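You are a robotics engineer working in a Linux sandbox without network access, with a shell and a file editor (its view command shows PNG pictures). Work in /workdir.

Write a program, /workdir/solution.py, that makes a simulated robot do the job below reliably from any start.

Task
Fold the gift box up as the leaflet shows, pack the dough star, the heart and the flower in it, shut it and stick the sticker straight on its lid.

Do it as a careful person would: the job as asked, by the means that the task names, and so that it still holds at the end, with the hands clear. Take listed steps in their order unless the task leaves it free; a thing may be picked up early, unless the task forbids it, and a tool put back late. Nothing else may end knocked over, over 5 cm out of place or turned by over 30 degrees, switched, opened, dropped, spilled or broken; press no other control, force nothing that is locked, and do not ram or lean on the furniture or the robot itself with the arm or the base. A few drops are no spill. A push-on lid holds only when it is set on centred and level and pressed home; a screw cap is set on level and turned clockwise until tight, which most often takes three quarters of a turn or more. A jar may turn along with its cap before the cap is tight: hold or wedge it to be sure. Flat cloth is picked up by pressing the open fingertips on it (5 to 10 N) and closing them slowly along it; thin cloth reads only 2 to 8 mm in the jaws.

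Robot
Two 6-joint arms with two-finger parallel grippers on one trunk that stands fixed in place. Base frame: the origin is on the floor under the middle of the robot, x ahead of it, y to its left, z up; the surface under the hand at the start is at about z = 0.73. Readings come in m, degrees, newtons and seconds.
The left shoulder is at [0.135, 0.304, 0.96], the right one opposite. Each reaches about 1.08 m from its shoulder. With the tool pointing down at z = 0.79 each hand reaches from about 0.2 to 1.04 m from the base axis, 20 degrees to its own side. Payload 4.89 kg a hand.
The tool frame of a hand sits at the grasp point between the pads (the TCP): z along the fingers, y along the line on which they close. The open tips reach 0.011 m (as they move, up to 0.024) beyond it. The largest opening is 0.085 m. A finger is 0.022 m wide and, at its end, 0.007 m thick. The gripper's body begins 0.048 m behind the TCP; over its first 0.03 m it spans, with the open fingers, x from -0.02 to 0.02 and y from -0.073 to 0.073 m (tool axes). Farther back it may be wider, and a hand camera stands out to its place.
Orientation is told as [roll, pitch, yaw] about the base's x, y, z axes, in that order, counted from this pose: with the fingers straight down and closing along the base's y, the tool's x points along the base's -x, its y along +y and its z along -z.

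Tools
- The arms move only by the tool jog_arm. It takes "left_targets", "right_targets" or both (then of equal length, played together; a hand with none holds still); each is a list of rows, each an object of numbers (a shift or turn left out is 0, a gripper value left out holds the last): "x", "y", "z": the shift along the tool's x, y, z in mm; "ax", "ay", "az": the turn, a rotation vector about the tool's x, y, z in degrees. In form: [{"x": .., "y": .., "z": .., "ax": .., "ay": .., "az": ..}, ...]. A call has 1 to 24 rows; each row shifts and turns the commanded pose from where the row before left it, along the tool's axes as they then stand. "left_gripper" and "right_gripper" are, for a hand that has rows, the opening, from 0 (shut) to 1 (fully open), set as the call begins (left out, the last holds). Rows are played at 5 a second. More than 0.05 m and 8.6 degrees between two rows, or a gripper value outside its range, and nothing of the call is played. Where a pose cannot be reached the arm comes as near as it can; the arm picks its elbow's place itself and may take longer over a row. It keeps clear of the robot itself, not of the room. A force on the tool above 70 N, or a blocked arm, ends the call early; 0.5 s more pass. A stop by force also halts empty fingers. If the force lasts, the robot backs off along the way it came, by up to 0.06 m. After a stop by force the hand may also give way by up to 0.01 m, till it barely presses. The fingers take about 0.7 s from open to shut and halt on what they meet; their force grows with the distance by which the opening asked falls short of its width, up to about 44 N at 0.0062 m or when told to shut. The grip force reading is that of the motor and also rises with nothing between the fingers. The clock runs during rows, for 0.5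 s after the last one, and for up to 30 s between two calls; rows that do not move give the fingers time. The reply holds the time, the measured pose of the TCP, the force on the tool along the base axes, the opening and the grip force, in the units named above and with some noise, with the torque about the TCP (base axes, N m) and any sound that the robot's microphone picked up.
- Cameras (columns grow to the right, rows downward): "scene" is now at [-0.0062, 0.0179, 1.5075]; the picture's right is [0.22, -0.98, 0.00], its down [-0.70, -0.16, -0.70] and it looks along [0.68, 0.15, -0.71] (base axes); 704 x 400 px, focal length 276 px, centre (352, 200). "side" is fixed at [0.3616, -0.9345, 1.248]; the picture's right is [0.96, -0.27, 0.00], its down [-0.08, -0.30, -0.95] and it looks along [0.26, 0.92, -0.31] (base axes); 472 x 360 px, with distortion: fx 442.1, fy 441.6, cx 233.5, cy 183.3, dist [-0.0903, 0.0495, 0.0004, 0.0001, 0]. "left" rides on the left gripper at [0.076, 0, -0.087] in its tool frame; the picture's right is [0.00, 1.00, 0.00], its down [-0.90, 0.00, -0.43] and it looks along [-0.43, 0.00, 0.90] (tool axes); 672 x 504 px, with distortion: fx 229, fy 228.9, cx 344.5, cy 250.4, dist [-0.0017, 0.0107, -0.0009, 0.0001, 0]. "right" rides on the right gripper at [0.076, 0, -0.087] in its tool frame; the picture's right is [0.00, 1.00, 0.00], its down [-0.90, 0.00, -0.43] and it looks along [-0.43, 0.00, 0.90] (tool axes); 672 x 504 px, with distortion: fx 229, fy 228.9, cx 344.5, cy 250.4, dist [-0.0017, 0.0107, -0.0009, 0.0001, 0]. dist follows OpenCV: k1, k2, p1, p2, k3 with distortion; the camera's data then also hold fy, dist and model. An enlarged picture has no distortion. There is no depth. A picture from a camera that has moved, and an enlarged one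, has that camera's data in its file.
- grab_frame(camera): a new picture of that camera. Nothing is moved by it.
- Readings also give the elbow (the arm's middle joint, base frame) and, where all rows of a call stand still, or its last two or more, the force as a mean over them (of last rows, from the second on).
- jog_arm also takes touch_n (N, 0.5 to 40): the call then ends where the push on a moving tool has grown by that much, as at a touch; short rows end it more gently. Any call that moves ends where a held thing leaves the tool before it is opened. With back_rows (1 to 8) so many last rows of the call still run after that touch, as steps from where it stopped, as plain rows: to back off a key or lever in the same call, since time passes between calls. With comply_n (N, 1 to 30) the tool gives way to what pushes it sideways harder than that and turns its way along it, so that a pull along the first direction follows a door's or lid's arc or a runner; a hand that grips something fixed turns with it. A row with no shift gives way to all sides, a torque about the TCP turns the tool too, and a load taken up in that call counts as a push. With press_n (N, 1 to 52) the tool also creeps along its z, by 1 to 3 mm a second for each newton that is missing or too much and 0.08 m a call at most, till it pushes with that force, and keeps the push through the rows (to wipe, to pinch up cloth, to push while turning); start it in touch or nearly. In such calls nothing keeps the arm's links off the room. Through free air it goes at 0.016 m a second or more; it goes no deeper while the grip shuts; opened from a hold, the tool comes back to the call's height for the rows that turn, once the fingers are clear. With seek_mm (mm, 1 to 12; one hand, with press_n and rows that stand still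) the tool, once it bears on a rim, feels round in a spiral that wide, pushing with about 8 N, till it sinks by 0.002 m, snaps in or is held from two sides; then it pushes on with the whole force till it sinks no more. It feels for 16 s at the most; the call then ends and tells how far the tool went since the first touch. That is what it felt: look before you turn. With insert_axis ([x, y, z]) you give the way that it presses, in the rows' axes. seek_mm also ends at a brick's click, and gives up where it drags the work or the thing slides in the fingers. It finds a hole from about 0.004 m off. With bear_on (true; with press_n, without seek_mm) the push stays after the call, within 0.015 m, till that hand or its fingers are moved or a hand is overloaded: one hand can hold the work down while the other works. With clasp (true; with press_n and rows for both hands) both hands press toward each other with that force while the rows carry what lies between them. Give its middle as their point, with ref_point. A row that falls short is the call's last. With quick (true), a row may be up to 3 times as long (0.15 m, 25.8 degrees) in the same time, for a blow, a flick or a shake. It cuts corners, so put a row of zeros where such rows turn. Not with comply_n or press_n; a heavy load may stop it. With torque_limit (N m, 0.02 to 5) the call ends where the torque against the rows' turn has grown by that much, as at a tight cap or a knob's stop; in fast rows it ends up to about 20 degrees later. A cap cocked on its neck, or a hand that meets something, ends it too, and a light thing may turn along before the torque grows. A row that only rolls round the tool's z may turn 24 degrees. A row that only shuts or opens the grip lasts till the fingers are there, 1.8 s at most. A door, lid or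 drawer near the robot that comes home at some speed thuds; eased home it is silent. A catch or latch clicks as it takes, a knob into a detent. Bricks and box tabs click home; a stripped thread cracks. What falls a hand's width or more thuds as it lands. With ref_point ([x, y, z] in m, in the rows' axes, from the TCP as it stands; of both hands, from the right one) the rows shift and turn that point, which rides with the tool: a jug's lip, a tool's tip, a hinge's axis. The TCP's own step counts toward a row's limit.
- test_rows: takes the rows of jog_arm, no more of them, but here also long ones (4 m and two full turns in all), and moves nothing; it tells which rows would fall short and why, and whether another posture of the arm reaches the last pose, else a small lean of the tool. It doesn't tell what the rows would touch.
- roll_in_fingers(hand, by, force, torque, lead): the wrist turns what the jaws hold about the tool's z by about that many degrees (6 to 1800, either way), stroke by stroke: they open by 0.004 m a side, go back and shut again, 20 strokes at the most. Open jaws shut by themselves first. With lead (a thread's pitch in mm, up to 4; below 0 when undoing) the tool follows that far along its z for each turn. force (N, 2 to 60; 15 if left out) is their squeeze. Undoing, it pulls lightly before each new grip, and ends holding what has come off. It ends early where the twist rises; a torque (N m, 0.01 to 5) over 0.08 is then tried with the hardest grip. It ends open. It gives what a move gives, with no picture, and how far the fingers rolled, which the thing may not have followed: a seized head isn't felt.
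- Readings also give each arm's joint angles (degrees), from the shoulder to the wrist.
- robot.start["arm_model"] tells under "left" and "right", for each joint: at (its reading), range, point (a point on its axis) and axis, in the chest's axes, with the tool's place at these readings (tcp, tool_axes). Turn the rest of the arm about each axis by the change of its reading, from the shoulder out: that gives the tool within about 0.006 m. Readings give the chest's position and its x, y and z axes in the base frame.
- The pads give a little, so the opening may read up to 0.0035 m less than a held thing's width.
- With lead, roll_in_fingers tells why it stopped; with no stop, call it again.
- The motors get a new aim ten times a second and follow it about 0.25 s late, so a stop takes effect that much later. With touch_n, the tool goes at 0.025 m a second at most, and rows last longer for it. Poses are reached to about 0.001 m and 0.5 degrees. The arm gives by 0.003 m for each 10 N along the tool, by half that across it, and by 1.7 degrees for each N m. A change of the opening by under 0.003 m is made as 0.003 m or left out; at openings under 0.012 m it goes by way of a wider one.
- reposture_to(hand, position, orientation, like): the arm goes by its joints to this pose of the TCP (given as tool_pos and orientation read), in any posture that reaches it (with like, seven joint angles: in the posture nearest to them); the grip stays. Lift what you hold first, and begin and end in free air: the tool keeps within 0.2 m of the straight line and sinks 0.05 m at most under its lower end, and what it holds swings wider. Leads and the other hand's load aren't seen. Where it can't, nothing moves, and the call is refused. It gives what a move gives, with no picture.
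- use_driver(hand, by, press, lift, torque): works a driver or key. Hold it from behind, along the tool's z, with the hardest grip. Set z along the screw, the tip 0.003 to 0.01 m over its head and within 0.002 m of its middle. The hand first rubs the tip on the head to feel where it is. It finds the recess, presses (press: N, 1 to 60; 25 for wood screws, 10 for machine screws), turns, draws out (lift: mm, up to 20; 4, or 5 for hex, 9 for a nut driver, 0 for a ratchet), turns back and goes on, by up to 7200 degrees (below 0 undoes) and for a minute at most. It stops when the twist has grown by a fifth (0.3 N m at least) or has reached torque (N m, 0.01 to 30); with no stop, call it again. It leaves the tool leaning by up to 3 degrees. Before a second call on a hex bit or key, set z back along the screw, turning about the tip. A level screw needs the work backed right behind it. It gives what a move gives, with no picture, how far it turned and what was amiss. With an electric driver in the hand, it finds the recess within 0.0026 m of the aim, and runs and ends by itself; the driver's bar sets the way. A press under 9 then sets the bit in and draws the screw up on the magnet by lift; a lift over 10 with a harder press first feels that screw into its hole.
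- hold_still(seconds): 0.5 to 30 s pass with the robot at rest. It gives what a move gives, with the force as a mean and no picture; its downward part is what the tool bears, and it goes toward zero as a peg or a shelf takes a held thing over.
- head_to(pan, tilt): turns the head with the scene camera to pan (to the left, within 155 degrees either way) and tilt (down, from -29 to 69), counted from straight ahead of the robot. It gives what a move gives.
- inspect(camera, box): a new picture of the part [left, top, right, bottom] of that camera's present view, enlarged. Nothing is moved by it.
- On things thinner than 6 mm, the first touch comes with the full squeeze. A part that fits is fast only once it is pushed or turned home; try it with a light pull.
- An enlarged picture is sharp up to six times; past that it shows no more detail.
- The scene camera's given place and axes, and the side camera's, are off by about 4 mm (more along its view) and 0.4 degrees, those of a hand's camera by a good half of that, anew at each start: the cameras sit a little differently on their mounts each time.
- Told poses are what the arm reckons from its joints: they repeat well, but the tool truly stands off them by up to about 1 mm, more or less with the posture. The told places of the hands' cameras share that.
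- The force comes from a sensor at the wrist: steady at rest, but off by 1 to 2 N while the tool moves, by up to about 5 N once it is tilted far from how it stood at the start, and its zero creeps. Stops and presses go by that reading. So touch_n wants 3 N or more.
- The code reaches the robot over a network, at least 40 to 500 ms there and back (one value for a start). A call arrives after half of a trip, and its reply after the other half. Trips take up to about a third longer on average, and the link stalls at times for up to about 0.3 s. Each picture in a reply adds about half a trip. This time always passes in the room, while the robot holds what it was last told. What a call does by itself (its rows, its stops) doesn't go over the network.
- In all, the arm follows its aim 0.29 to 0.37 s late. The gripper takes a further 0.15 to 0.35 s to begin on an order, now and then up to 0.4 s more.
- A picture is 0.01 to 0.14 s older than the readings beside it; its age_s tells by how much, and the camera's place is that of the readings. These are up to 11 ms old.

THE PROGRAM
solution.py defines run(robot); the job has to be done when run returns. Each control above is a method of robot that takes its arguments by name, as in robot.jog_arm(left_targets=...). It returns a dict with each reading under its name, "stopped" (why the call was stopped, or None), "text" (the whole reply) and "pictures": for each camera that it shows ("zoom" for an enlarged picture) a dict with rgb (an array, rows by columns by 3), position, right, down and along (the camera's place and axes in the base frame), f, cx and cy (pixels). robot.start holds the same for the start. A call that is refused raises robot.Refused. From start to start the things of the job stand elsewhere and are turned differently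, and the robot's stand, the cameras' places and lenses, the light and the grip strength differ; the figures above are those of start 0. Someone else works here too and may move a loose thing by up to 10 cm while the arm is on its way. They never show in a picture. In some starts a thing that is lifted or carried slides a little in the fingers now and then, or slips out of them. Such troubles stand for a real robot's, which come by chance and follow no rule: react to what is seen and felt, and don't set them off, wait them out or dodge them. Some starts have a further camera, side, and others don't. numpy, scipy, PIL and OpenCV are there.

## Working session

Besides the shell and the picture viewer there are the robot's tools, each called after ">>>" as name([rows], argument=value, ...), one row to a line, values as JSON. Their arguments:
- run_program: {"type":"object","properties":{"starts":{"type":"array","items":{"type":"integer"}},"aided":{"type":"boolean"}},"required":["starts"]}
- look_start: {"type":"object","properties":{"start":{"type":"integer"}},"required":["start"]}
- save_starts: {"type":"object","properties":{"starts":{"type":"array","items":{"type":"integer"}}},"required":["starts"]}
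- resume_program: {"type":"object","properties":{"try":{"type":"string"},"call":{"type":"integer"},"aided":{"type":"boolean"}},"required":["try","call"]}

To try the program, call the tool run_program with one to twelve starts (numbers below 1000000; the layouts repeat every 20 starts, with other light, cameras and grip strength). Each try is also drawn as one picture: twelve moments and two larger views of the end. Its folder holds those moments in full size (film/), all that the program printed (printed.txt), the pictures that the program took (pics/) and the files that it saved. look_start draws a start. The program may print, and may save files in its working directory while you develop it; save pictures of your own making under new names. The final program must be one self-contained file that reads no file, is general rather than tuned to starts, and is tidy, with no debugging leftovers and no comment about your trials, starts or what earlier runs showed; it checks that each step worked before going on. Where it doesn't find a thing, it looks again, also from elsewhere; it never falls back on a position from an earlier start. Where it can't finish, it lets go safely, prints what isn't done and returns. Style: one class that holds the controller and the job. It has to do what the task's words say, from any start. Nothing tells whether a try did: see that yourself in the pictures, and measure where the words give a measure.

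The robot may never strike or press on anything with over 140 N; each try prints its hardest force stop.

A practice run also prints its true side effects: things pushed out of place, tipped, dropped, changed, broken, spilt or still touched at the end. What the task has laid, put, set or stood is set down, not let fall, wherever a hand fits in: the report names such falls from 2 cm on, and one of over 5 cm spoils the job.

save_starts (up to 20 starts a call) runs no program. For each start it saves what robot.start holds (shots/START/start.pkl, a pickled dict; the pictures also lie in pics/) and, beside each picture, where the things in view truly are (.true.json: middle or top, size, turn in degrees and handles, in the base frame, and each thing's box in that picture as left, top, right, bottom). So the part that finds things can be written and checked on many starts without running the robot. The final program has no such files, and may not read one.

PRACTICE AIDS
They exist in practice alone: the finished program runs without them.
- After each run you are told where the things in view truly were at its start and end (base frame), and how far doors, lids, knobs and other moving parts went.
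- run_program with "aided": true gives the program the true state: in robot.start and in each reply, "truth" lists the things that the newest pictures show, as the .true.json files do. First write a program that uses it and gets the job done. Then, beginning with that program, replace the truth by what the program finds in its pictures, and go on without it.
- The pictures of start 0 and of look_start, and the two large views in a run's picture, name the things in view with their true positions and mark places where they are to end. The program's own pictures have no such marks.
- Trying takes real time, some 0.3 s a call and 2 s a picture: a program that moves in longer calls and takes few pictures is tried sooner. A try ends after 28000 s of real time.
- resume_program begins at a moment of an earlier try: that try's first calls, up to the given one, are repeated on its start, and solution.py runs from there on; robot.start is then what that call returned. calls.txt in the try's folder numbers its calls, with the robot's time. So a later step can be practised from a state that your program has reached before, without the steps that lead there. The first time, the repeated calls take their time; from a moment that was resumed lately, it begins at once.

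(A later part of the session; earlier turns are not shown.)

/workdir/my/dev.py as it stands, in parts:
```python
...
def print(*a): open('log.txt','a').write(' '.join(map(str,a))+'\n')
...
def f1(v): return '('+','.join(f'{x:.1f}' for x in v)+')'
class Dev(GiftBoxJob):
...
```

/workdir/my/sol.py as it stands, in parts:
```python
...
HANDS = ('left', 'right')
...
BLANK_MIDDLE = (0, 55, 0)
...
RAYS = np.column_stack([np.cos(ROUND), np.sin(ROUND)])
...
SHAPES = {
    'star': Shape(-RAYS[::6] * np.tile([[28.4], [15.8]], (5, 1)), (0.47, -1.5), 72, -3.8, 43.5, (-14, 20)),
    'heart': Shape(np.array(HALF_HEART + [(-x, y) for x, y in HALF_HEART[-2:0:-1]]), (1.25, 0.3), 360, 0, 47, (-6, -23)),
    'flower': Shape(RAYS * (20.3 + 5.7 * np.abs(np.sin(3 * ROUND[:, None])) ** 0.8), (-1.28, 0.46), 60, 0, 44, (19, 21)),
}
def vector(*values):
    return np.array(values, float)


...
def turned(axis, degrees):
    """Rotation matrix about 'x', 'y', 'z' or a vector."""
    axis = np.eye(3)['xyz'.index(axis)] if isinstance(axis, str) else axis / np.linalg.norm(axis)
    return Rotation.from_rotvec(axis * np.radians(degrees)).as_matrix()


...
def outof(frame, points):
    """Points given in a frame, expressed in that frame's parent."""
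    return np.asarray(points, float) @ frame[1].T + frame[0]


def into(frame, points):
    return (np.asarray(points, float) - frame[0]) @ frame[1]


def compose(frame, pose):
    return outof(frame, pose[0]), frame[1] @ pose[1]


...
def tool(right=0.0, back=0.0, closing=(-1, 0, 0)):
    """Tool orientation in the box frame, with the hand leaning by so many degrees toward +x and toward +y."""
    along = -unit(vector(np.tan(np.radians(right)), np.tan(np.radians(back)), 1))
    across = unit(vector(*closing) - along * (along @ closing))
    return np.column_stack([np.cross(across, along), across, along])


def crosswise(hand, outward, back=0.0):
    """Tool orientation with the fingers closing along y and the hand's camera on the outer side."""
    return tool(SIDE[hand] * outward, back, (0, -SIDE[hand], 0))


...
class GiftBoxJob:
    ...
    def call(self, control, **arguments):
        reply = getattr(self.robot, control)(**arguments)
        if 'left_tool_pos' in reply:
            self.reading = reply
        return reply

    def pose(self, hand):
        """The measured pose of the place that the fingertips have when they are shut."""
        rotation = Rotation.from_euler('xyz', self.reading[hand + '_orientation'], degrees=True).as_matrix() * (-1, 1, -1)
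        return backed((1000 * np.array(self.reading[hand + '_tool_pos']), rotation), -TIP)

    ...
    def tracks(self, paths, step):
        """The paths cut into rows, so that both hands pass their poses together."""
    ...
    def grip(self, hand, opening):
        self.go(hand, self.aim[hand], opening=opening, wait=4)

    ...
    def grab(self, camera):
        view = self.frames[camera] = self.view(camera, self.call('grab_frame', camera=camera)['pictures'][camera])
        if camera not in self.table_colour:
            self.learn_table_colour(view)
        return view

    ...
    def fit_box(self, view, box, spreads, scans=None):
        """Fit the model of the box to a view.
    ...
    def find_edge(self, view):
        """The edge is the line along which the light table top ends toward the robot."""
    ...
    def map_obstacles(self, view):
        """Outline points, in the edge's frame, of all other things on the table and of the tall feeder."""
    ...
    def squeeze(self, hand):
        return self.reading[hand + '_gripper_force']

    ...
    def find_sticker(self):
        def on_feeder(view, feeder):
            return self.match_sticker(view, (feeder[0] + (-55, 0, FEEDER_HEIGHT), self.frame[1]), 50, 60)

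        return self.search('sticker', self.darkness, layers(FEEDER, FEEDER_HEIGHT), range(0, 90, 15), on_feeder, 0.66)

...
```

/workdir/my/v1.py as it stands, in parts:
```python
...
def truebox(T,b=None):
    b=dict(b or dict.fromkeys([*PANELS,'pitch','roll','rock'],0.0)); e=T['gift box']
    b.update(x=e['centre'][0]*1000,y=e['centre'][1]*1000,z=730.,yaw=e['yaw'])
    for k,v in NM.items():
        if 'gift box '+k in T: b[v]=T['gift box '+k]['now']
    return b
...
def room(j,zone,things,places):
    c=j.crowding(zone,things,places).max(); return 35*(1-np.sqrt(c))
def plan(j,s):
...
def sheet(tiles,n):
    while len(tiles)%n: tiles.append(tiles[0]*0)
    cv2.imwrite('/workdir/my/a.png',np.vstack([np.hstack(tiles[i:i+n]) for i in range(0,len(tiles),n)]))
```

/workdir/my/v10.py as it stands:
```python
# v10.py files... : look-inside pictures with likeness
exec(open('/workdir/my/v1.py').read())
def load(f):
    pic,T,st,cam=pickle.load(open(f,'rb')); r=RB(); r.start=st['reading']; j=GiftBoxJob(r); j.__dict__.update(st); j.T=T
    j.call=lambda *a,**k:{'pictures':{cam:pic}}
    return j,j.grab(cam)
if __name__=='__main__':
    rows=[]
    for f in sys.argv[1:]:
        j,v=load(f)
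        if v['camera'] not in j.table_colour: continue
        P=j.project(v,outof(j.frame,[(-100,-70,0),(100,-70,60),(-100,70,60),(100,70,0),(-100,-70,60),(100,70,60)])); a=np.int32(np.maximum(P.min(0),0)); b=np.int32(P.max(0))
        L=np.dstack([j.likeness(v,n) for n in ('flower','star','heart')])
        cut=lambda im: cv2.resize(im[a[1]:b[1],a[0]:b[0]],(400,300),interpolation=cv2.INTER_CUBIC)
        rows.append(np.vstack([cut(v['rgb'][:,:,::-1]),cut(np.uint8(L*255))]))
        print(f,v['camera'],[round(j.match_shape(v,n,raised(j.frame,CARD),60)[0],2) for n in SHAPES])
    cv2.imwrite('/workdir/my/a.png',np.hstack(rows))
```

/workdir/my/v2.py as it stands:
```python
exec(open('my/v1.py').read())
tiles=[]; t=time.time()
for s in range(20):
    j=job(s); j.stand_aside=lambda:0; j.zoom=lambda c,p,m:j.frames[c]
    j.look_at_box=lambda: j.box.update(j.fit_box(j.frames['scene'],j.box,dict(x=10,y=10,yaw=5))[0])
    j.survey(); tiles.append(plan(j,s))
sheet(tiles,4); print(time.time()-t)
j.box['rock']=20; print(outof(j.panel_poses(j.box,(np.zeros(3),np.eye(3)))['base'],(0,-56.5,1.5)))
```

View /workdir/my/a.png

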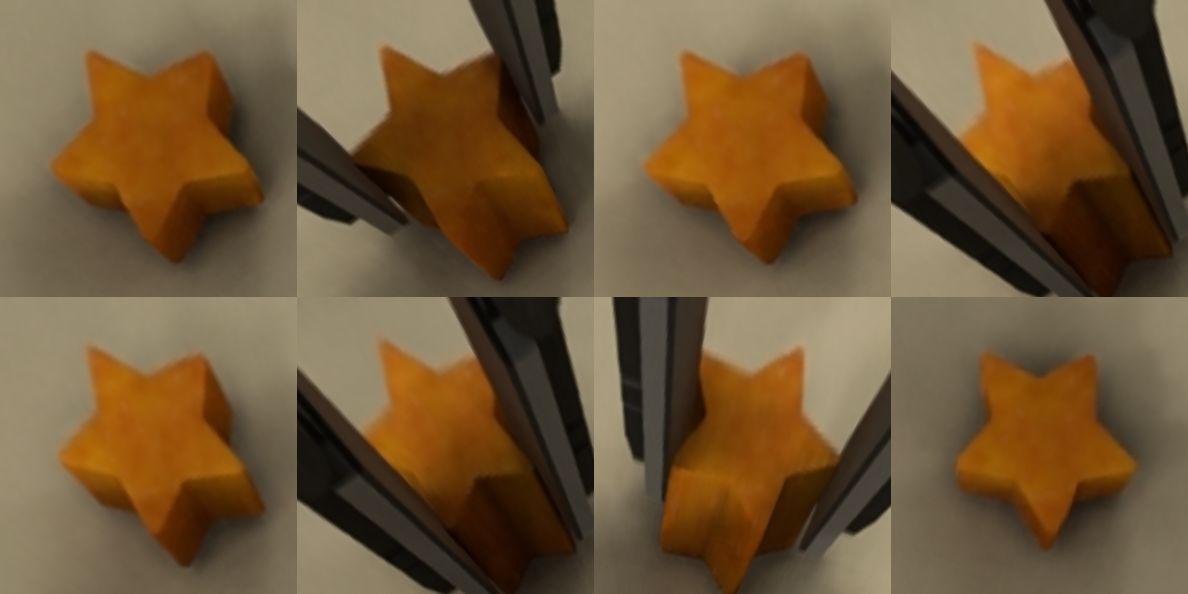

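```bash
cd /workdir
cat > my/v12.py <<'E'
# v12.py run_start : plan views of the drag sequence
import sys; A=sys.argv[1:]; __name__='x'; exec(open('/workdir/my/v10.py').read())
tiles=[]
for f in sorted(glob.glob(f'/workdir/runs/{A[0]}/p*brin*.pkl')):
    j,v=load(f)
    if v['rgb'].shape[1]!=704: continue
    j.box=truebox(j.T); j.box,_=j.fit_box(v,j.box,{'x':10,'y':10,'yaw':5}); j.find_edge(v); j.map_obstacles(v); tiles.append(plan(j,len(tiles))[:,30:])
    e=j.T['sticker']; print('   sticker',into(j.edge,1000*np.array(e['centre'])),e['yaw'])
sheet([cv2.resize(t,None,fx=1.2,fy=1.2) for t in tiles],4)
E
python my/v12.py 055_start12
```

```text
0 from 57,124,144 to 37 room 5 31 route -3 35 1 True
   sticker [387. 160.  75.] -59.0
1 from 37,247,148 to -12 room -49 35 route -55 19 1 True
   sticker [361.1 312.7  75. ] -59.0
2 from 67,111,124 to 32 room 3 34 route 3 35 1 True
   sticker [387. 160.  75.] -59.0
3 from 47,223,130 to 17 room -58 35 route -58 35 1 True
   sticker [361.  300.3  75. ] -59.0
4 from 63,111,102 to 33 room 3 34 route 3 35 1 True
   sticker [387. 160.  75.] -59.0
5 from 42,228,107 to 117 room -65 35 route -76 35 1 True
   sticker [359.1 307.8  75. ] -59.0
6 from 58,106,81 to 33 room 3 34 route 3 35 1 True
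   sticker [387. 160.  75.] -59.0
7 from 35,243,87 to 55 room -67 35 route -74 26 1 True
   sticker [355.8 329.3  75. ] -59.0
8 from 55,107,62 to 35 room 5 31 route 5 34 1 True
   sticker [387. 160.  75.] -59.0
9 from 31,261,67 to 41 room -57 35 route -61 35 1 True
   sticker [355.5 345.7  75. ] -59.0
10 from 41,119,44 to 21 room -7 35 route -7 28 1 True
   sticker [411. 148.  75.] -37.0
11 from 19,259,49 to 0 room -47 35 route -52 35 1 True
   sticker [383.1 322.4  75. ] -37.0
12 from 34,85,20 to 19 room -7 35 route -7 35 1 True
   sticker [411. 148.  75.] -37.0
13 from 14,227,25 to -5 room -43 35 route -52 35 1 True
   sticker [381.5 326.1  75. ] -37.0
14 from 19,134,0 to 24 room 20 35 route 20 35 0 True
   sticker [411. 148.  75.] -37.0
15 from 0,209,4 to -9 room -49 35 route -49 35 1 True
   sticker [387.8 260.4  75. ] -37.0
```

View /workdir/my/a.png

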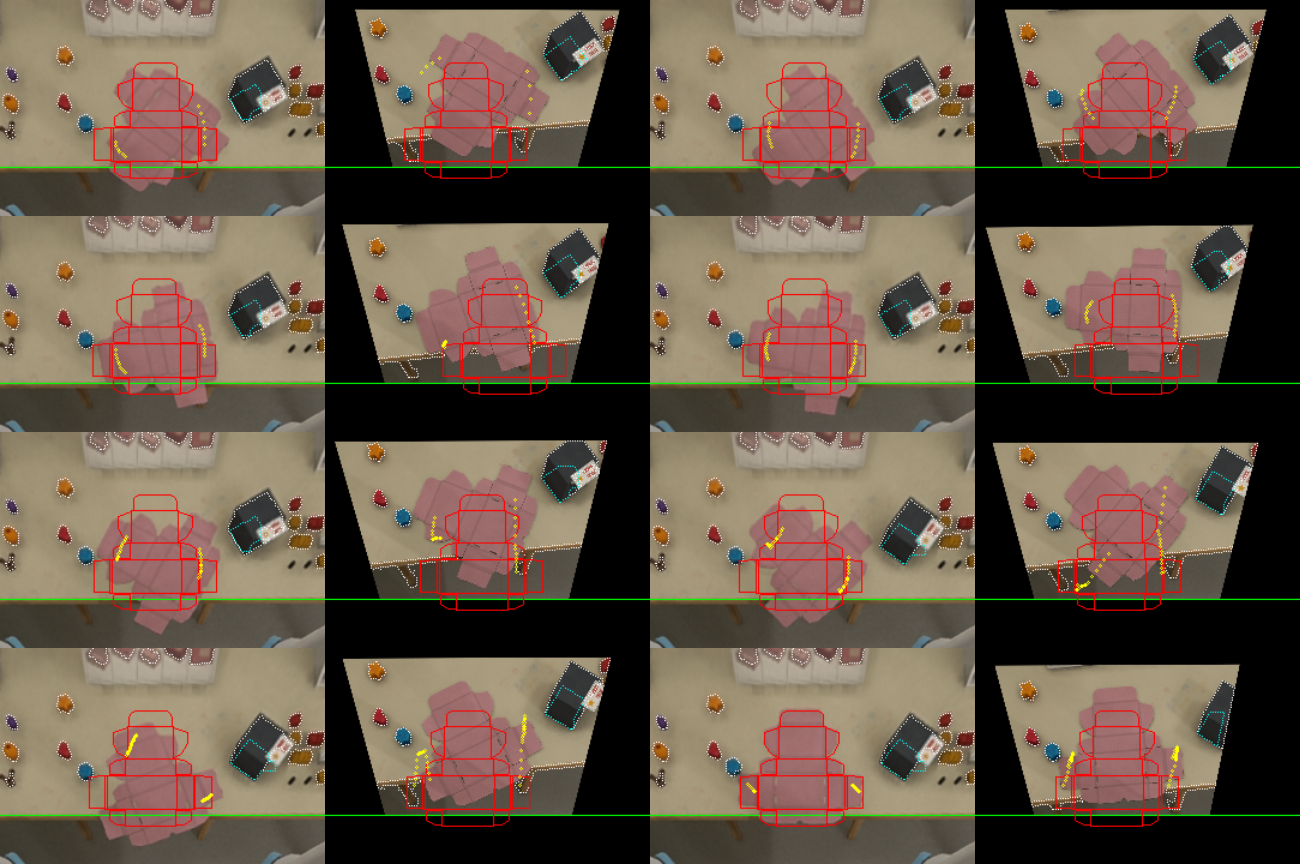

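```bash
cd /workdir; grep -n "grab_frame" runs/055_start12/calls.txt | head -7 | tr '\n' ' '; cat > my/x.py <<'E'
_mv=Dev.move
def mv(s,paths,*a,**k):
    def rep(w):
        s.grab('scene'); e=s.T['sticker']; b=s.T['gift box']; f=(1000*np.array(b['centre']),turned('z',b['yaw']))
        print(w,'sticker',f1(into(s.edge,1000*np.array(e['centre']))[:2]),e['yaw'],'blank',f1(into(s.edge,outof(f,BLANK_MIDDLE))[:2]),b['yaw']+90,'tip',f1(into(s.edge,outof(f,(204,-51,0)))[:2]),f1(into(s.edge,outof(f,(204,51,0)))[:2]),*[f1(into(s.edge,s.pose(h)[0])) for h in HANDS])
    if k.get('step')==15 and len(paths)==2:
        for i in range(len(paths['left'])): _mv(s,{h:[p[i]] for h,p in paths.items()},step=15); rep(i)
        raise Exception
    r=_mv(s,paths,*a,**k)
    if s.edge: rep('mv')
    return r
Dev.move=mv
E
my/mk x
```

```text
2:2 3.7 s grab_frame 9:9 18.9 s grab_frame 16:16 34.0 s grab_frame 23:23 49.2 s grab_frame 30:30 64.4 s grab_frame 37:37 79.6 s grab_frame 44:44 96.3 s grab_frame 
```

>>> resume_program(try="055_start12", call=28, aided=true)

```text
start 12: the program ran to its end; ended at 79 s after 19 calls; force stops 0; side effects: home box right front ear is still touched; home box lid is still touched; picture: runs/057_start12/film.png
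truly, at the start (base frame, m): gift box middle [0.632, -0.092, 0.731], turned 54.0 degrees; dough star middle [0.821, 0.26, 0.739], turned 106.0 degrees; gift box inside top [0.628, -0.09, 0.733], turned 54.0 degrees; heart middle [0.667, 0.266, 0.739], turned -159.0 degrees; flower middle [0.598, 0.192, 0.739], turned 103.0 degrees; sticker middle [0.622, -0.387, 0.805], turned -59.0 degrees; sticker feeder middle [0.673, -0.356, 0.767], turned -59.0 degrees; gift box left inner wall middle [0.526, -0.235, 0.731], turned to 0.0 degrees (shut 90.0, open 0.0); gift box left wall top middle [0.544, -0.21, 0.731], turned to 0.0 degrees (shut 90.0, open 0.0); gift box left front ear middle [0.633, -0.229, 0.731], turned to -0.0 degrees (shut 90.0, open 0.0); gift box left outer wall middle [0.563, -0.185, 0.731], turned to -0.0 degrees (shut 90.0, open 0.0); gift box left back ear middle [0.5, -0.131, 0.731], turned to 0.0 degrees (shut 90.0, open 0.0); dough bead middle [0.66, 0.435, 0.748], turned 90.0 degrees; black round brick middle [0.567, -0.487, 0.742], turned -92.0 degrees; gift box front wall middle [0.699, -0.142, 0.731], turned to 0.0 degrees (shut 90.0, open 0.0); leg piece middle [0.579, 0.449, 0.735], turned 25.0 degrees
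truly, at the end (base frame, m): gift box middle [0.541, -0.079, 0.732], turned -45.0 degrees; dough star middle [0.821, 0.26, 0.739], turned 106.0 degrees; gift box inside top [0.544, -0.076, 0.733], turned -45.0 degrees; heart middle [0.667, 0.266, 0.739], turned -159.0 degrees; flower middle [0.598, 0.192, 0.739], turned 103.0 degrees; sticker middle [0.612, -0.409, 0.805], turned -38.0 degrees; gift box right front ear middle [0.559, -0.215, 0.731], turned to -0.1 degrees (shut 90.0, open 0.0); gift box lid middle [0.66, 0.038, 0.731], turned to 0.0 degrees (shut 90.0, open 0.0); gift box left lid wing middle [0.592, 0.108, 0.732], turned to 0.6 degrees (shut 90.0, open 0.0); gift box tuck flap middle [0.716, 0.093, 0.732], turned to 0.4 degrees (shut 90.0, open 0.0); gift box right outer wall middle [0.622, -0.161, 0.732], turned to 0.0 degrees (shut 90.0, open 0.0); gift box right wall top middle [0.644, -0.183, 0.732], turned to 0.6 degrees (shut 90.0, open 0.0); gift box right inner wall middle [0.665, -0.205, 0.732], turned to 0.1 degrees (shut 90.0, open 0.0); gift box front wall middle [0.481, -0.138, 0.732], turned to 0.0 degrees (shut 90.0, open 0.0); gift box back wall middle [0.601, -0.02, 0.732], turned to -0.1 degrees (shut 90.0, open 0.0); gift box left back ear middle [0.523, 0.057, 0.732], turned to 0.3 degrees (shut 90.0, open 0.0)
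truly, parts that move: gift box left inner wall turns from 90 (shut) to 0 (open) degrees: 0 at the start, 0 to 0 on the way, -0 at the end; gift box left wall top turns from 90 (shut) to 0 (open) degrees: 0 at the start, 0 to 0 on the way, -0 at the end; gift box left front ear turns from 90 (shut) to 0 (open) degrees: -0 at the start, -0 to 0.3 on the way, 0.3 at the end; gift box left outer wall turns from 90 (shut) to 0 (open) degrees: -0 at the start, -0 to 0.1 on the way, 0.1 at the end; gift box left back ear turns from 90 (shut) to 0 (open) degrees: 0 at the start, 0 to 0.3 on the way, 0.3 at the end; gift box front wall turns from 90 (shut) to 0 (open) degrees: 0 at the start, 0 to 0 on the way, 0 at the end; gift box lid turns from 90 (shut) to 0 (open) degrees: -0 at the start, -0 to -0 on the way, 0 at the end; gift box right lid wing turns from 90 (shut) to 0 (open) degrees: 0 at the start, 0 to 0.4 on the way, 0.4 at the end
```

```bash
cd /workdir; my/l | grep sticker | cut -c1-170
```

```text
mv sticker (387.0,160.0) -59.0 blank (57.4,108.8) 62.0 tip (246.8,239.2) (156.7,287.1) (-89.2,134.3,23.1) (210.7,224.7,24.5)
mv sticker (387.0,160.0) -59.0 blank (57.4,108.8) 62.0 tip (246.8,239.2) (156.7,287.1) (-89.1,134.2,3.3) (210.9,224.6,24.3)
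mv sticker (387.0,160.0) -59.0 blank (57.4,107.8) 62.0 tip (246.8,238.2) (156.7,286.1) (-88.9,133.9,2.9) (208.8,225.3,2.9)
0 sticker (387.0,160.0) -59.0 blank (57.4,107.8) 62.0 tip (246.8,238.2) (156.7,286.1) (-88.8,133.9,2.9) (208.8,225.3,2.9)
1 sticker (401.0,153.0) -47.0 blank (50.9,111.3) 59.0 tip (246.8,231.6) (159.4,284.1) (-94.8,144.2,2.7) (209.8,199.2,3.8)
2 sticker (409.0,150.0) -39.0 blank (43.4,114.8) 56.0 tip (245.4,224.6) (160.8,281.6) (-101.2,155.9,2.6) (208.0,167.5,3.4)
3 sticker (409.0,150.0) -38.0 blank (40.3,115.6) 51.0 tip (251.0,207.4) (171.7,271.6) (-99.7,170.9,2.7) (209.1,140.0,3.0)
4 sticker (409.0,150.0) -38.0 blank (40.1,117.9) 45.0 tip (259.3,187.2) (187.2,259.3) (-91.6,189.9,2.5) (210.6,117.1,2.9)
```

```bash
cd /workdir; cat > /tmp/e.py <<'E'
import sys; sys.path.insert(0,'my'); from ed import *
R("(room > 70)","(room > 82)")
R("score = min(width, 300) - off_middle - slant","score = min(width, 300) - off_middle - slant - 6 * max(0, 105 - room[[left, right]].min())")
R("""# Each shape: its outline, its redness and blueness, the turn after which it looks the same, and how it is gripped (along
# x, round a point on x, at an opening that holds it without a dent); then the spot in the box where it is set down.
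Shape = namedtuple('Shape', 'outline tint period grip_x opening spot')""","""# Each shape: its outline, its redness and blueness, the turn after which it looks the same, and how it is gripped (along
# x, round a point on y, at an opening that holds it gently); then the spot in the box where it is set down.
Shape = namedtuple('Shape', 'outline tint period grip_y opening spot')""")
R("Shape(-RAYS[::6] * np.tile([[28.4], [15.8]], (5, 1)), (0.47, -1.5), 72, -3.8, 43.5, (-14, 20))","Shape(-RAYS[::6, ::-1] * np.tile([[28.4], [15.8]], (5, 1)), (0.47, -1.5), 72, -5.5, 49, (-14, 19))")
R("60, 0, 44, (19, 21))","60, 0, 44.5, (19, 21))")
R("- (shape.grip_x, 0)","- (0, shape.grip_y)")
R("vector(SHAPES[name].grip_x, 0, 0)","vector(0, SHAPES[name].grip_y, 0)")
R("for x in (34, 39, 44)","for x in (35, 41, 47)")
R("""        for tighter in range(5):
            self.grip(hand, shape.opening - tighter)
            if self.squeeze(hand) > 2.2:
                return grasp
            self.grip(hand, shape.opening + 6)
""","""        for tighter in (0, 1.5, 3):
            self.grip(hand, shape.opening - tighter)
            self.call('hold_still', seconds=1)
            if self.squeeze(hand) > 0.9:
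                return grasp
            self.grip(hand, shape.opening + 12)
""")
R("""            paths = {hand: track[played + 1:] for hand, track in tracks.items()}
            grips = {}
""","""            paths = {hand: track[played + 1:] for hand, track in tracks.items()}
""")
R("""        start, y, _ = self.packed[name][0]
        if -35 < start < 0 and 0 < y < 28:
""","""        start, y, _ = np.minimum(self.packed[name][0], 23)
        if -35 < start < 0 < y:
""")
R("""            return compose(sticker, (vector(0, y, z), turned('x', lean) @ crosswise('right', outward)))

        sticker = self.find_sticker()
        for lean, outward in ((50, 0), (50, 15), (45, 15), (40, 15), (40, 30)):
""","""            return compose(sticker, (vector(0, y, z), turned('x', lean) @ rotation))

        sticker = self.find_sticker()
        for sense, (lean, outward) in product((-1, 1), ((50, 0), (50, 15), (45, 15), (40, 15), (40, 30))):
            rotation = tool(outward, 0, (0, sense, 0))
""")
R("turned('x', 90) @ crosswise('right', outward)","turned('x', 90) @ rotation")
R("from functools import partial\n","from functools import partial\nfrom itertools import product\n")
E
python /tmp/e.py; sed -i "s/        else: show=not l.startswith/        elif l.startswith('  test'): show=step+'t' not in seen; seen.add(step+'t')\n        else: show=not l.startswith/; s/step=''; looks=0/step=''; looks=0; seen=set()/; s/,'\[14\]'):/):/; s/'sticker' in l and q<0.68/'sticker' in l and (0.45<q<0.56 or 'scene' in l and 0.45<q<0.64)/; s/0.55<q<0.78/0.55<q<0.72 and 'scene heart' not in l/" my/s; my/mk;  python my/v2.py 2>&1 | tail -22 | tr '\n' '|'
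```

```text
0 from -140,167,14 to -100 room 35 35 route 28 35 0 True|1 from 53,161,-15 to 53 room 35 35 route 35 35 0 True|2 from -103,210,-151 to -98 room 35 35 route 3 20 1 True|3 from -32,192,9 to -32 room 35 35 route 35 35 0 True|4 from -117,191,-35 to -97 room 34 35 route 34 35 0 True|5 from -63,148,-1 to -63 room 35 35 route 35 35 0 True|6 from -118,138,2 to -98 room 35 35 route 35 35 0 True|7 from -41,172,-8 to -31 room 31 35 route 31 35 0 True|8 from -139,201,5 to -99 room 35 35 route 35 35 0 True|9 from -109,130,-4 to -99 room 35 35 route 35 35 0 True|10 from -37,153,-17 to -42 room 35 35 route 14 35 1 True|11 from 39,195,-57 to 4 room -27 28 route -19 34 1 True|12 from 57,124,144 to 37 room 3 31 route 3 29 1 True|13 from 115,207,-16 to 100 room 35 35 route 28 29 1 True|14 from 17,180,-1 to -2 room 26 35 route 35 35 0 True|15 from 76,184,-11 to 76 room 35 35 route 35 35 0 True|16 from -120,140,7 to -100 room 35 35 route 35 35 1 True|17 from -62,177,-9 to -62 room 35 35 route 31 35 0 True|18 from 29,204,-10 to -20 room 35 35 route 26 35 1 True|19 from -142,178,13 to -112 room 35 35 route 35 35 0 True|8.648882389068604|[  0.  -49.7  40.1]|
```

```bash
cd /workdir; ls; wc -l my/p*.py my/sol.py
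```

```text
my
pics
runs
shots
solution.py
start0
   171 my/p1.py
   128 my/p2.py
   229 my/p3.py
   110 my/p3b.py
   123 my/p4.py
   242 my/p5.py
   156 my/p6.py
   137 my/p7.py
    58 my/p8.py
  1354 my/sol.py
  2708 total
```

```bash
cd /workdir; my/mk; cat my/mk; cat my/dev.py; cat my/s
```

```text
#!/usr/bin/env python3
# mk [last=N] [from=RUN:STEP] [v=1,2]  -> dev solution.py ; mk final -> real one
import sys,os,glob,pickle,zlib,base64
os.chdir('/workdir'); a=dict(x.split('=') if '=' in x else (x,1) for x in sys.argv[1:])
src=''.join(open(f'my/{n}.py').read() for n in ('p1','p2','p3','p3b','p4','p5','p6','p7','p8') if os.path.exists(f'my/{n}.py'))
open('my/sol.py','w').write(src)
if 'final' not in a:
    st=''
    if 'from' in a:
        r,k=a['from'].split(':'); r,_,s=r.partition('_'); d=glob.glob(f'runs/{int(r):03d}_*{"start"+s if s else ""}')[0]; b=open(f'{d}/state{k}.pkl','rb').read()
        st=base64.b64encode(zlib.compress(b)).decode(); print('resume',os.path.basename(d),'call',pickle.loads(b)['calls'])
    src+=open('my/dev.py').read()+(open('my/x.py').read() if 'x' in a else '')+f"\nSTATE='{st}'\nLAST={a.get('last',99)}\nVERBOSE=[{a.get('v','')}]\n"
compile(src,'s','exec'); open('solution.py','w').write(src)
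import re,ast,builtins
S=open('my/sol.py').read(); G={}; exec(S,G)
bad={n for n in re.findall(r'self\.(\w+)',S) if not hasattr(G['GiftBoxJob'],n) and not re.search(rf'self\.{n}\b[^=\n(]* = ',S)}
t=ast.parse(S); bound={n.id for n in ast.walk(t) if isinstance(n,ast.Name) and isinstance(n.ctx,ast.Store)}|{n.arg for n in ast.walk(t) if isinstance(n,ast.arg)}|{n.name for n in ast.walk(t) if isinstance(n,(ast.FunctionDef,ast.ExceptHandler))}
bad|={n.id for n in ast.walk(t) if isinstance(n,ast.Name)}-bound-set(G)-set(dir(builtins))
un=[n for n in list(G)+list(vars(G['GiftBoxJob'])) if not n.startswith('__') and len(re.findall(rf'\b{n}\b',S))<2]
if bad or un: print('UNDEFINED',bad,'UNUSED',un)


# ======================= DEV HARNESS
import pickle, base64, time, traceback
np.set_printoptions(precision=1,suppress=True,linewidth=200)
def print(*a): open('log.txt','a').write(' '.join(map(str,a))+'\n')
NM={'front wall':'front','back wall':'back','lid':'lid','tuck flap':'tuck'}
for h in HANDS: NM.update({f'{h} front ear':f'{h} front ear',f'{h} back ear':f'{h} back ear',f'{h} outer wall':f'{h} wall',f'{h} wall top':f'{h} rim',f'{h} inner wall':f'{h} lining',f'{h} lid wing':f'{h} wing'})
AB={v:(v if ' ' not in v else v[0].upper()+(v.split()[1][0]+'e' if 'ear' in v else v.split()[1][:3])) for v in NM.values()}
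def f1(v): return '('+','.join(f'{x:.1f}' for x in v)+')'
class Dev(GiftBoxJob):
    def __init__(s,robot):
        s.T={}; s.fresh=set(); s.calls=0; s.np=0; s.tag=''; s.verbose=False; s.fmax=0; s.last={}
        super().__init__(robot)
    def call(s,control,**k):
        r=super().call(control,**k); s.calls+=1
        t=r.get('truth')
        if t:
            t=t.get('things',t) if isinstance(t,dict) else t
            s.fresh={e['name'] for e in t}; s.T.update({e['name']:e for e in t})
        if control=='jog_arm':
            who=sys._getframe(1)
            while who.f_code.co_name in('move','go','grip','call','lift_off','arrive'): who=who.f_back
            x=[l for l in r['text'].split('\n') if ('short' in l or 'heard' in l or 'stopped' in l) and 'force on the tool changed' not in l]
            F=max(np.linalg.norm(r[h+'_ft_force']) for h in HANDS)
            if x or s.verbose or F>42:
                print(f'   #{s.calls} {who.f_code.co_name}:{who.f_lineno}',s.hands([h for h in HANDS if h+'_targets' in k]),*[l[:150] for l in x],s.angles() if s.verbose else '')
        if control=='test_rows' and (s.verbose or 'short' in r['text']): print('  test',r['text'][:300].replace('\n',' '))
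        if control in('inspect','grab_frame'):
            s.np+=1; pic=list(r['pictures'].values())[0]
            pickle.dump((pic,dict(s.T),s.state()|dict(reading={a:b for a,b in s.reading.items() if a not in('pictures','truth')}),k['camera']),open(f'p{s.np:03d}_{s.tag}.pkl','wb'))
        return r
    def hands(s,hs):
        return ' '.join(f"{h[0].upper()}{f1(into(s.frame,s.pose(h)[0]))} F{f1(np.array(s.reading[h+'_ft_force'])@s.frame[1])} o{s.opening(h):.1f}" for h in hs)
    def true(s):
        b={v:s.T['gift box '+k]['now'] for k,v in NM.items() if 'gift box '+k in s.T}
        return b
    def angles(s):
        t=s.true(); o=' '.join(f'{AB[k]}={v:.0f}' for k,v in t.items() if abs(v-s.last.get(k,0))>2.5)
        s.last.update({k:v for k,v in t.items() if abs(v-s.last.get(k,0))>2.5}); return o
    def err(s):
        e=s.T.get('gift box')
        return 'err'+f1([*into(s.frame,1000*np.array(e['centre']))[:2],wrapped(e['yaw']-s.box['yaw'])]) if e else ''
    def fit_box(s,*a,**k):
        b,s.q=super().fit_box(*a,**k); return b,s.q
    def look_at_box(s,creases=(),*a,**k):
        old=s.frame; v=super().look_at_box(creases,*a,**k); t=s.true()
        print(f"  look q{s.q:.2f} mv{f1([*into(old,s.frame[0])[:2],wrapped(s.box['yaw']-heading(old[1]))])}",s.err(),' '.join(f"{AB.get(n,n)} {s.box[n]:.0f}/{t.get(n,np.nan):.0f}" for n in creases or ()),'|',s.angles())
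        return v
    def tp(s,n):
        e=s.T.get('dough star' if n=='star' else n)
        return f"{n}{f1(into(s.frame,1000*np.array(e['centre'])))}y{wrapped(e['yaw']-s.box['yaw']):.0f}t{e.get('tilt',0):.0f}" if e else ''
    def match_shape(s,v,n,*a):
        q,p=super().match_shape(v,n,*a)
        if q>0.4: print(f"  {v['camera']} {n} q{q:.2f} {f1(into(s.frame,p[0]))}y{heading(s.frame[1].T@p[1]):.0f} true",s.tp(n))
        return q,p
    def match_sticker(s,v,near,*a):
        q,p=super().match_sticker(v,near,*a); e=s.T.get('sticker',{})
        print(f"  {v['camera']} sticker q{q:.2f} {f1(into(s.frame,p[0]))}y{heading(s.frame[1].T@p[1]):.1f} rel{f1(into(near,p[0])[:2])} true",s.tp('sticker'),e.get('foot_top_z'))
        return q,p
    def is_shut(s):
        r=super().is_shut(); print(f"  shut? {r} lid {s.box['lid']:.1f} q{s.q:.2f} true",s.true().get('lid')); return r
    def choose_grip(s,*a):
        r=super().choose_grip(*a); print('  grip',r); return r
    def squeeze(s,h):
        print('  force',s.reading[h+'_gripper_force'],f'o{s.opening(h):.1f}'); return super().squeeze(h)
    def state(s): return {k:v for k,v in s.__dict__.items() if k not in('robot','reading','T','fresh','verbose','frames') and not callable(v)}|dict(frames={c:{**v,'rgb':np.zeros(v['rgb'].shape[:2]+(0,))} for c,v in s.frames.items()})
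import sys,zlib
def run(robot):
    j=Dev(robot); first=0
    if STATE:
        j.__dict__.update(pickle.loads(zlib.decompress(base64.b64decode(STATE)))); first=j.index
    for i,(name,step) in enumerate(j.steps()):
        if i<first: continue
        j.index=i; j.tag=''.join(w[:4] for w in name.split() if w not in('the','fold','to'))[:12]; pickle.dump(j.state(),open(f'state{i}.pkl','wb'))
        if i>=LAST: break
        j.verbose=i in VERBOSE
        print(f"[{i}] {name} #{j.calls} t={j.reading['t']:.0f}",j.err())
        try: step()
        except (RuntimeError,robot.Refused) as e:
            print('FAILED',e); break
        except Exception:
            print(traceback.format_exc()); break
    print(f"end #{j.calls} t={j.reading['t']:.0f}",j.err())
#!/usr/bin/env python3
# s [run]: notable lines of the logs
import sys,glob,re,os
os.chdir('/workdir/runs'); n=int(sys.argv[1]) if len(sys.argv)>1 else int(sorted(os.listdir('.'))[-1][:3])
for d in sorted(glob.glob(f'{n:03d}_*'),key=lambda d:int(d.split('start')[1])):
    print('==',d); step=''; looks=0; seen=set()
    if not os.path.exists(d+'/log.txt'): print(open(d+'/printed.txt').read()[-900:]); continue
    for l in open(d+'/log.txt'):
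        l=l.rstrip()
        if l.startswith('['): step=l.split(']')[0]+']'; looks=0; continue
        m=re.search(r'look q(\S+) mv\((\S+),(\S+),(\S+)\) (?:err\((\S+),(\S+),(\S+)\))?',l); show=False
        if m:
            q,x,y,t,a,b,c=[float(v or 0) for v in m.groups()]
            show=step not in('[0]','[1]') and (q<0.58 or max(abs(x),abs(y))>8 or abs(t)>4 or max(abs(a),abs(b))>4.5 or abs(c)>1.5)
            show|=any(abs(float(e)-float(t))>9 and 30<float(t)<120 for e,t in re.findall(r' (-?\d+)/(-?\d+)',l))
            if step in('[2]','[3]','[4]','[5]','[6]','[8]','[9]','[10]','[12]','[13]'):
                looks+=1; show|=looks>1
        elif l.startswith('   #'):
            F=max([abs(float(v)) for f in re.findall(r'F\(([^)]*)\)',l) for v in f.split(',')])
            show=F>52 or 'short' in l or ('stopped' in l and 'left the tool' not in l) or 'thud' in l
        elif re.match(r'  (scene|left|right) ',l):
            q=float(re.search(r' q(\S+)',l).group(1)); show='sticker' in l and (0.45<q<0.56 or 'scene' in l and 0.45<q<0.64) or ('sticker' not in l and 0.55<q<0.72 and 'scene heart' not in l)
        elif l.startswith('  test'): show=step+'t' not in seen; seen.add(step+'t')
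        else: show=not l.startswith(('  grip','  force','  shut? True'))
        if show: print(step,l.strip()[:170])
```

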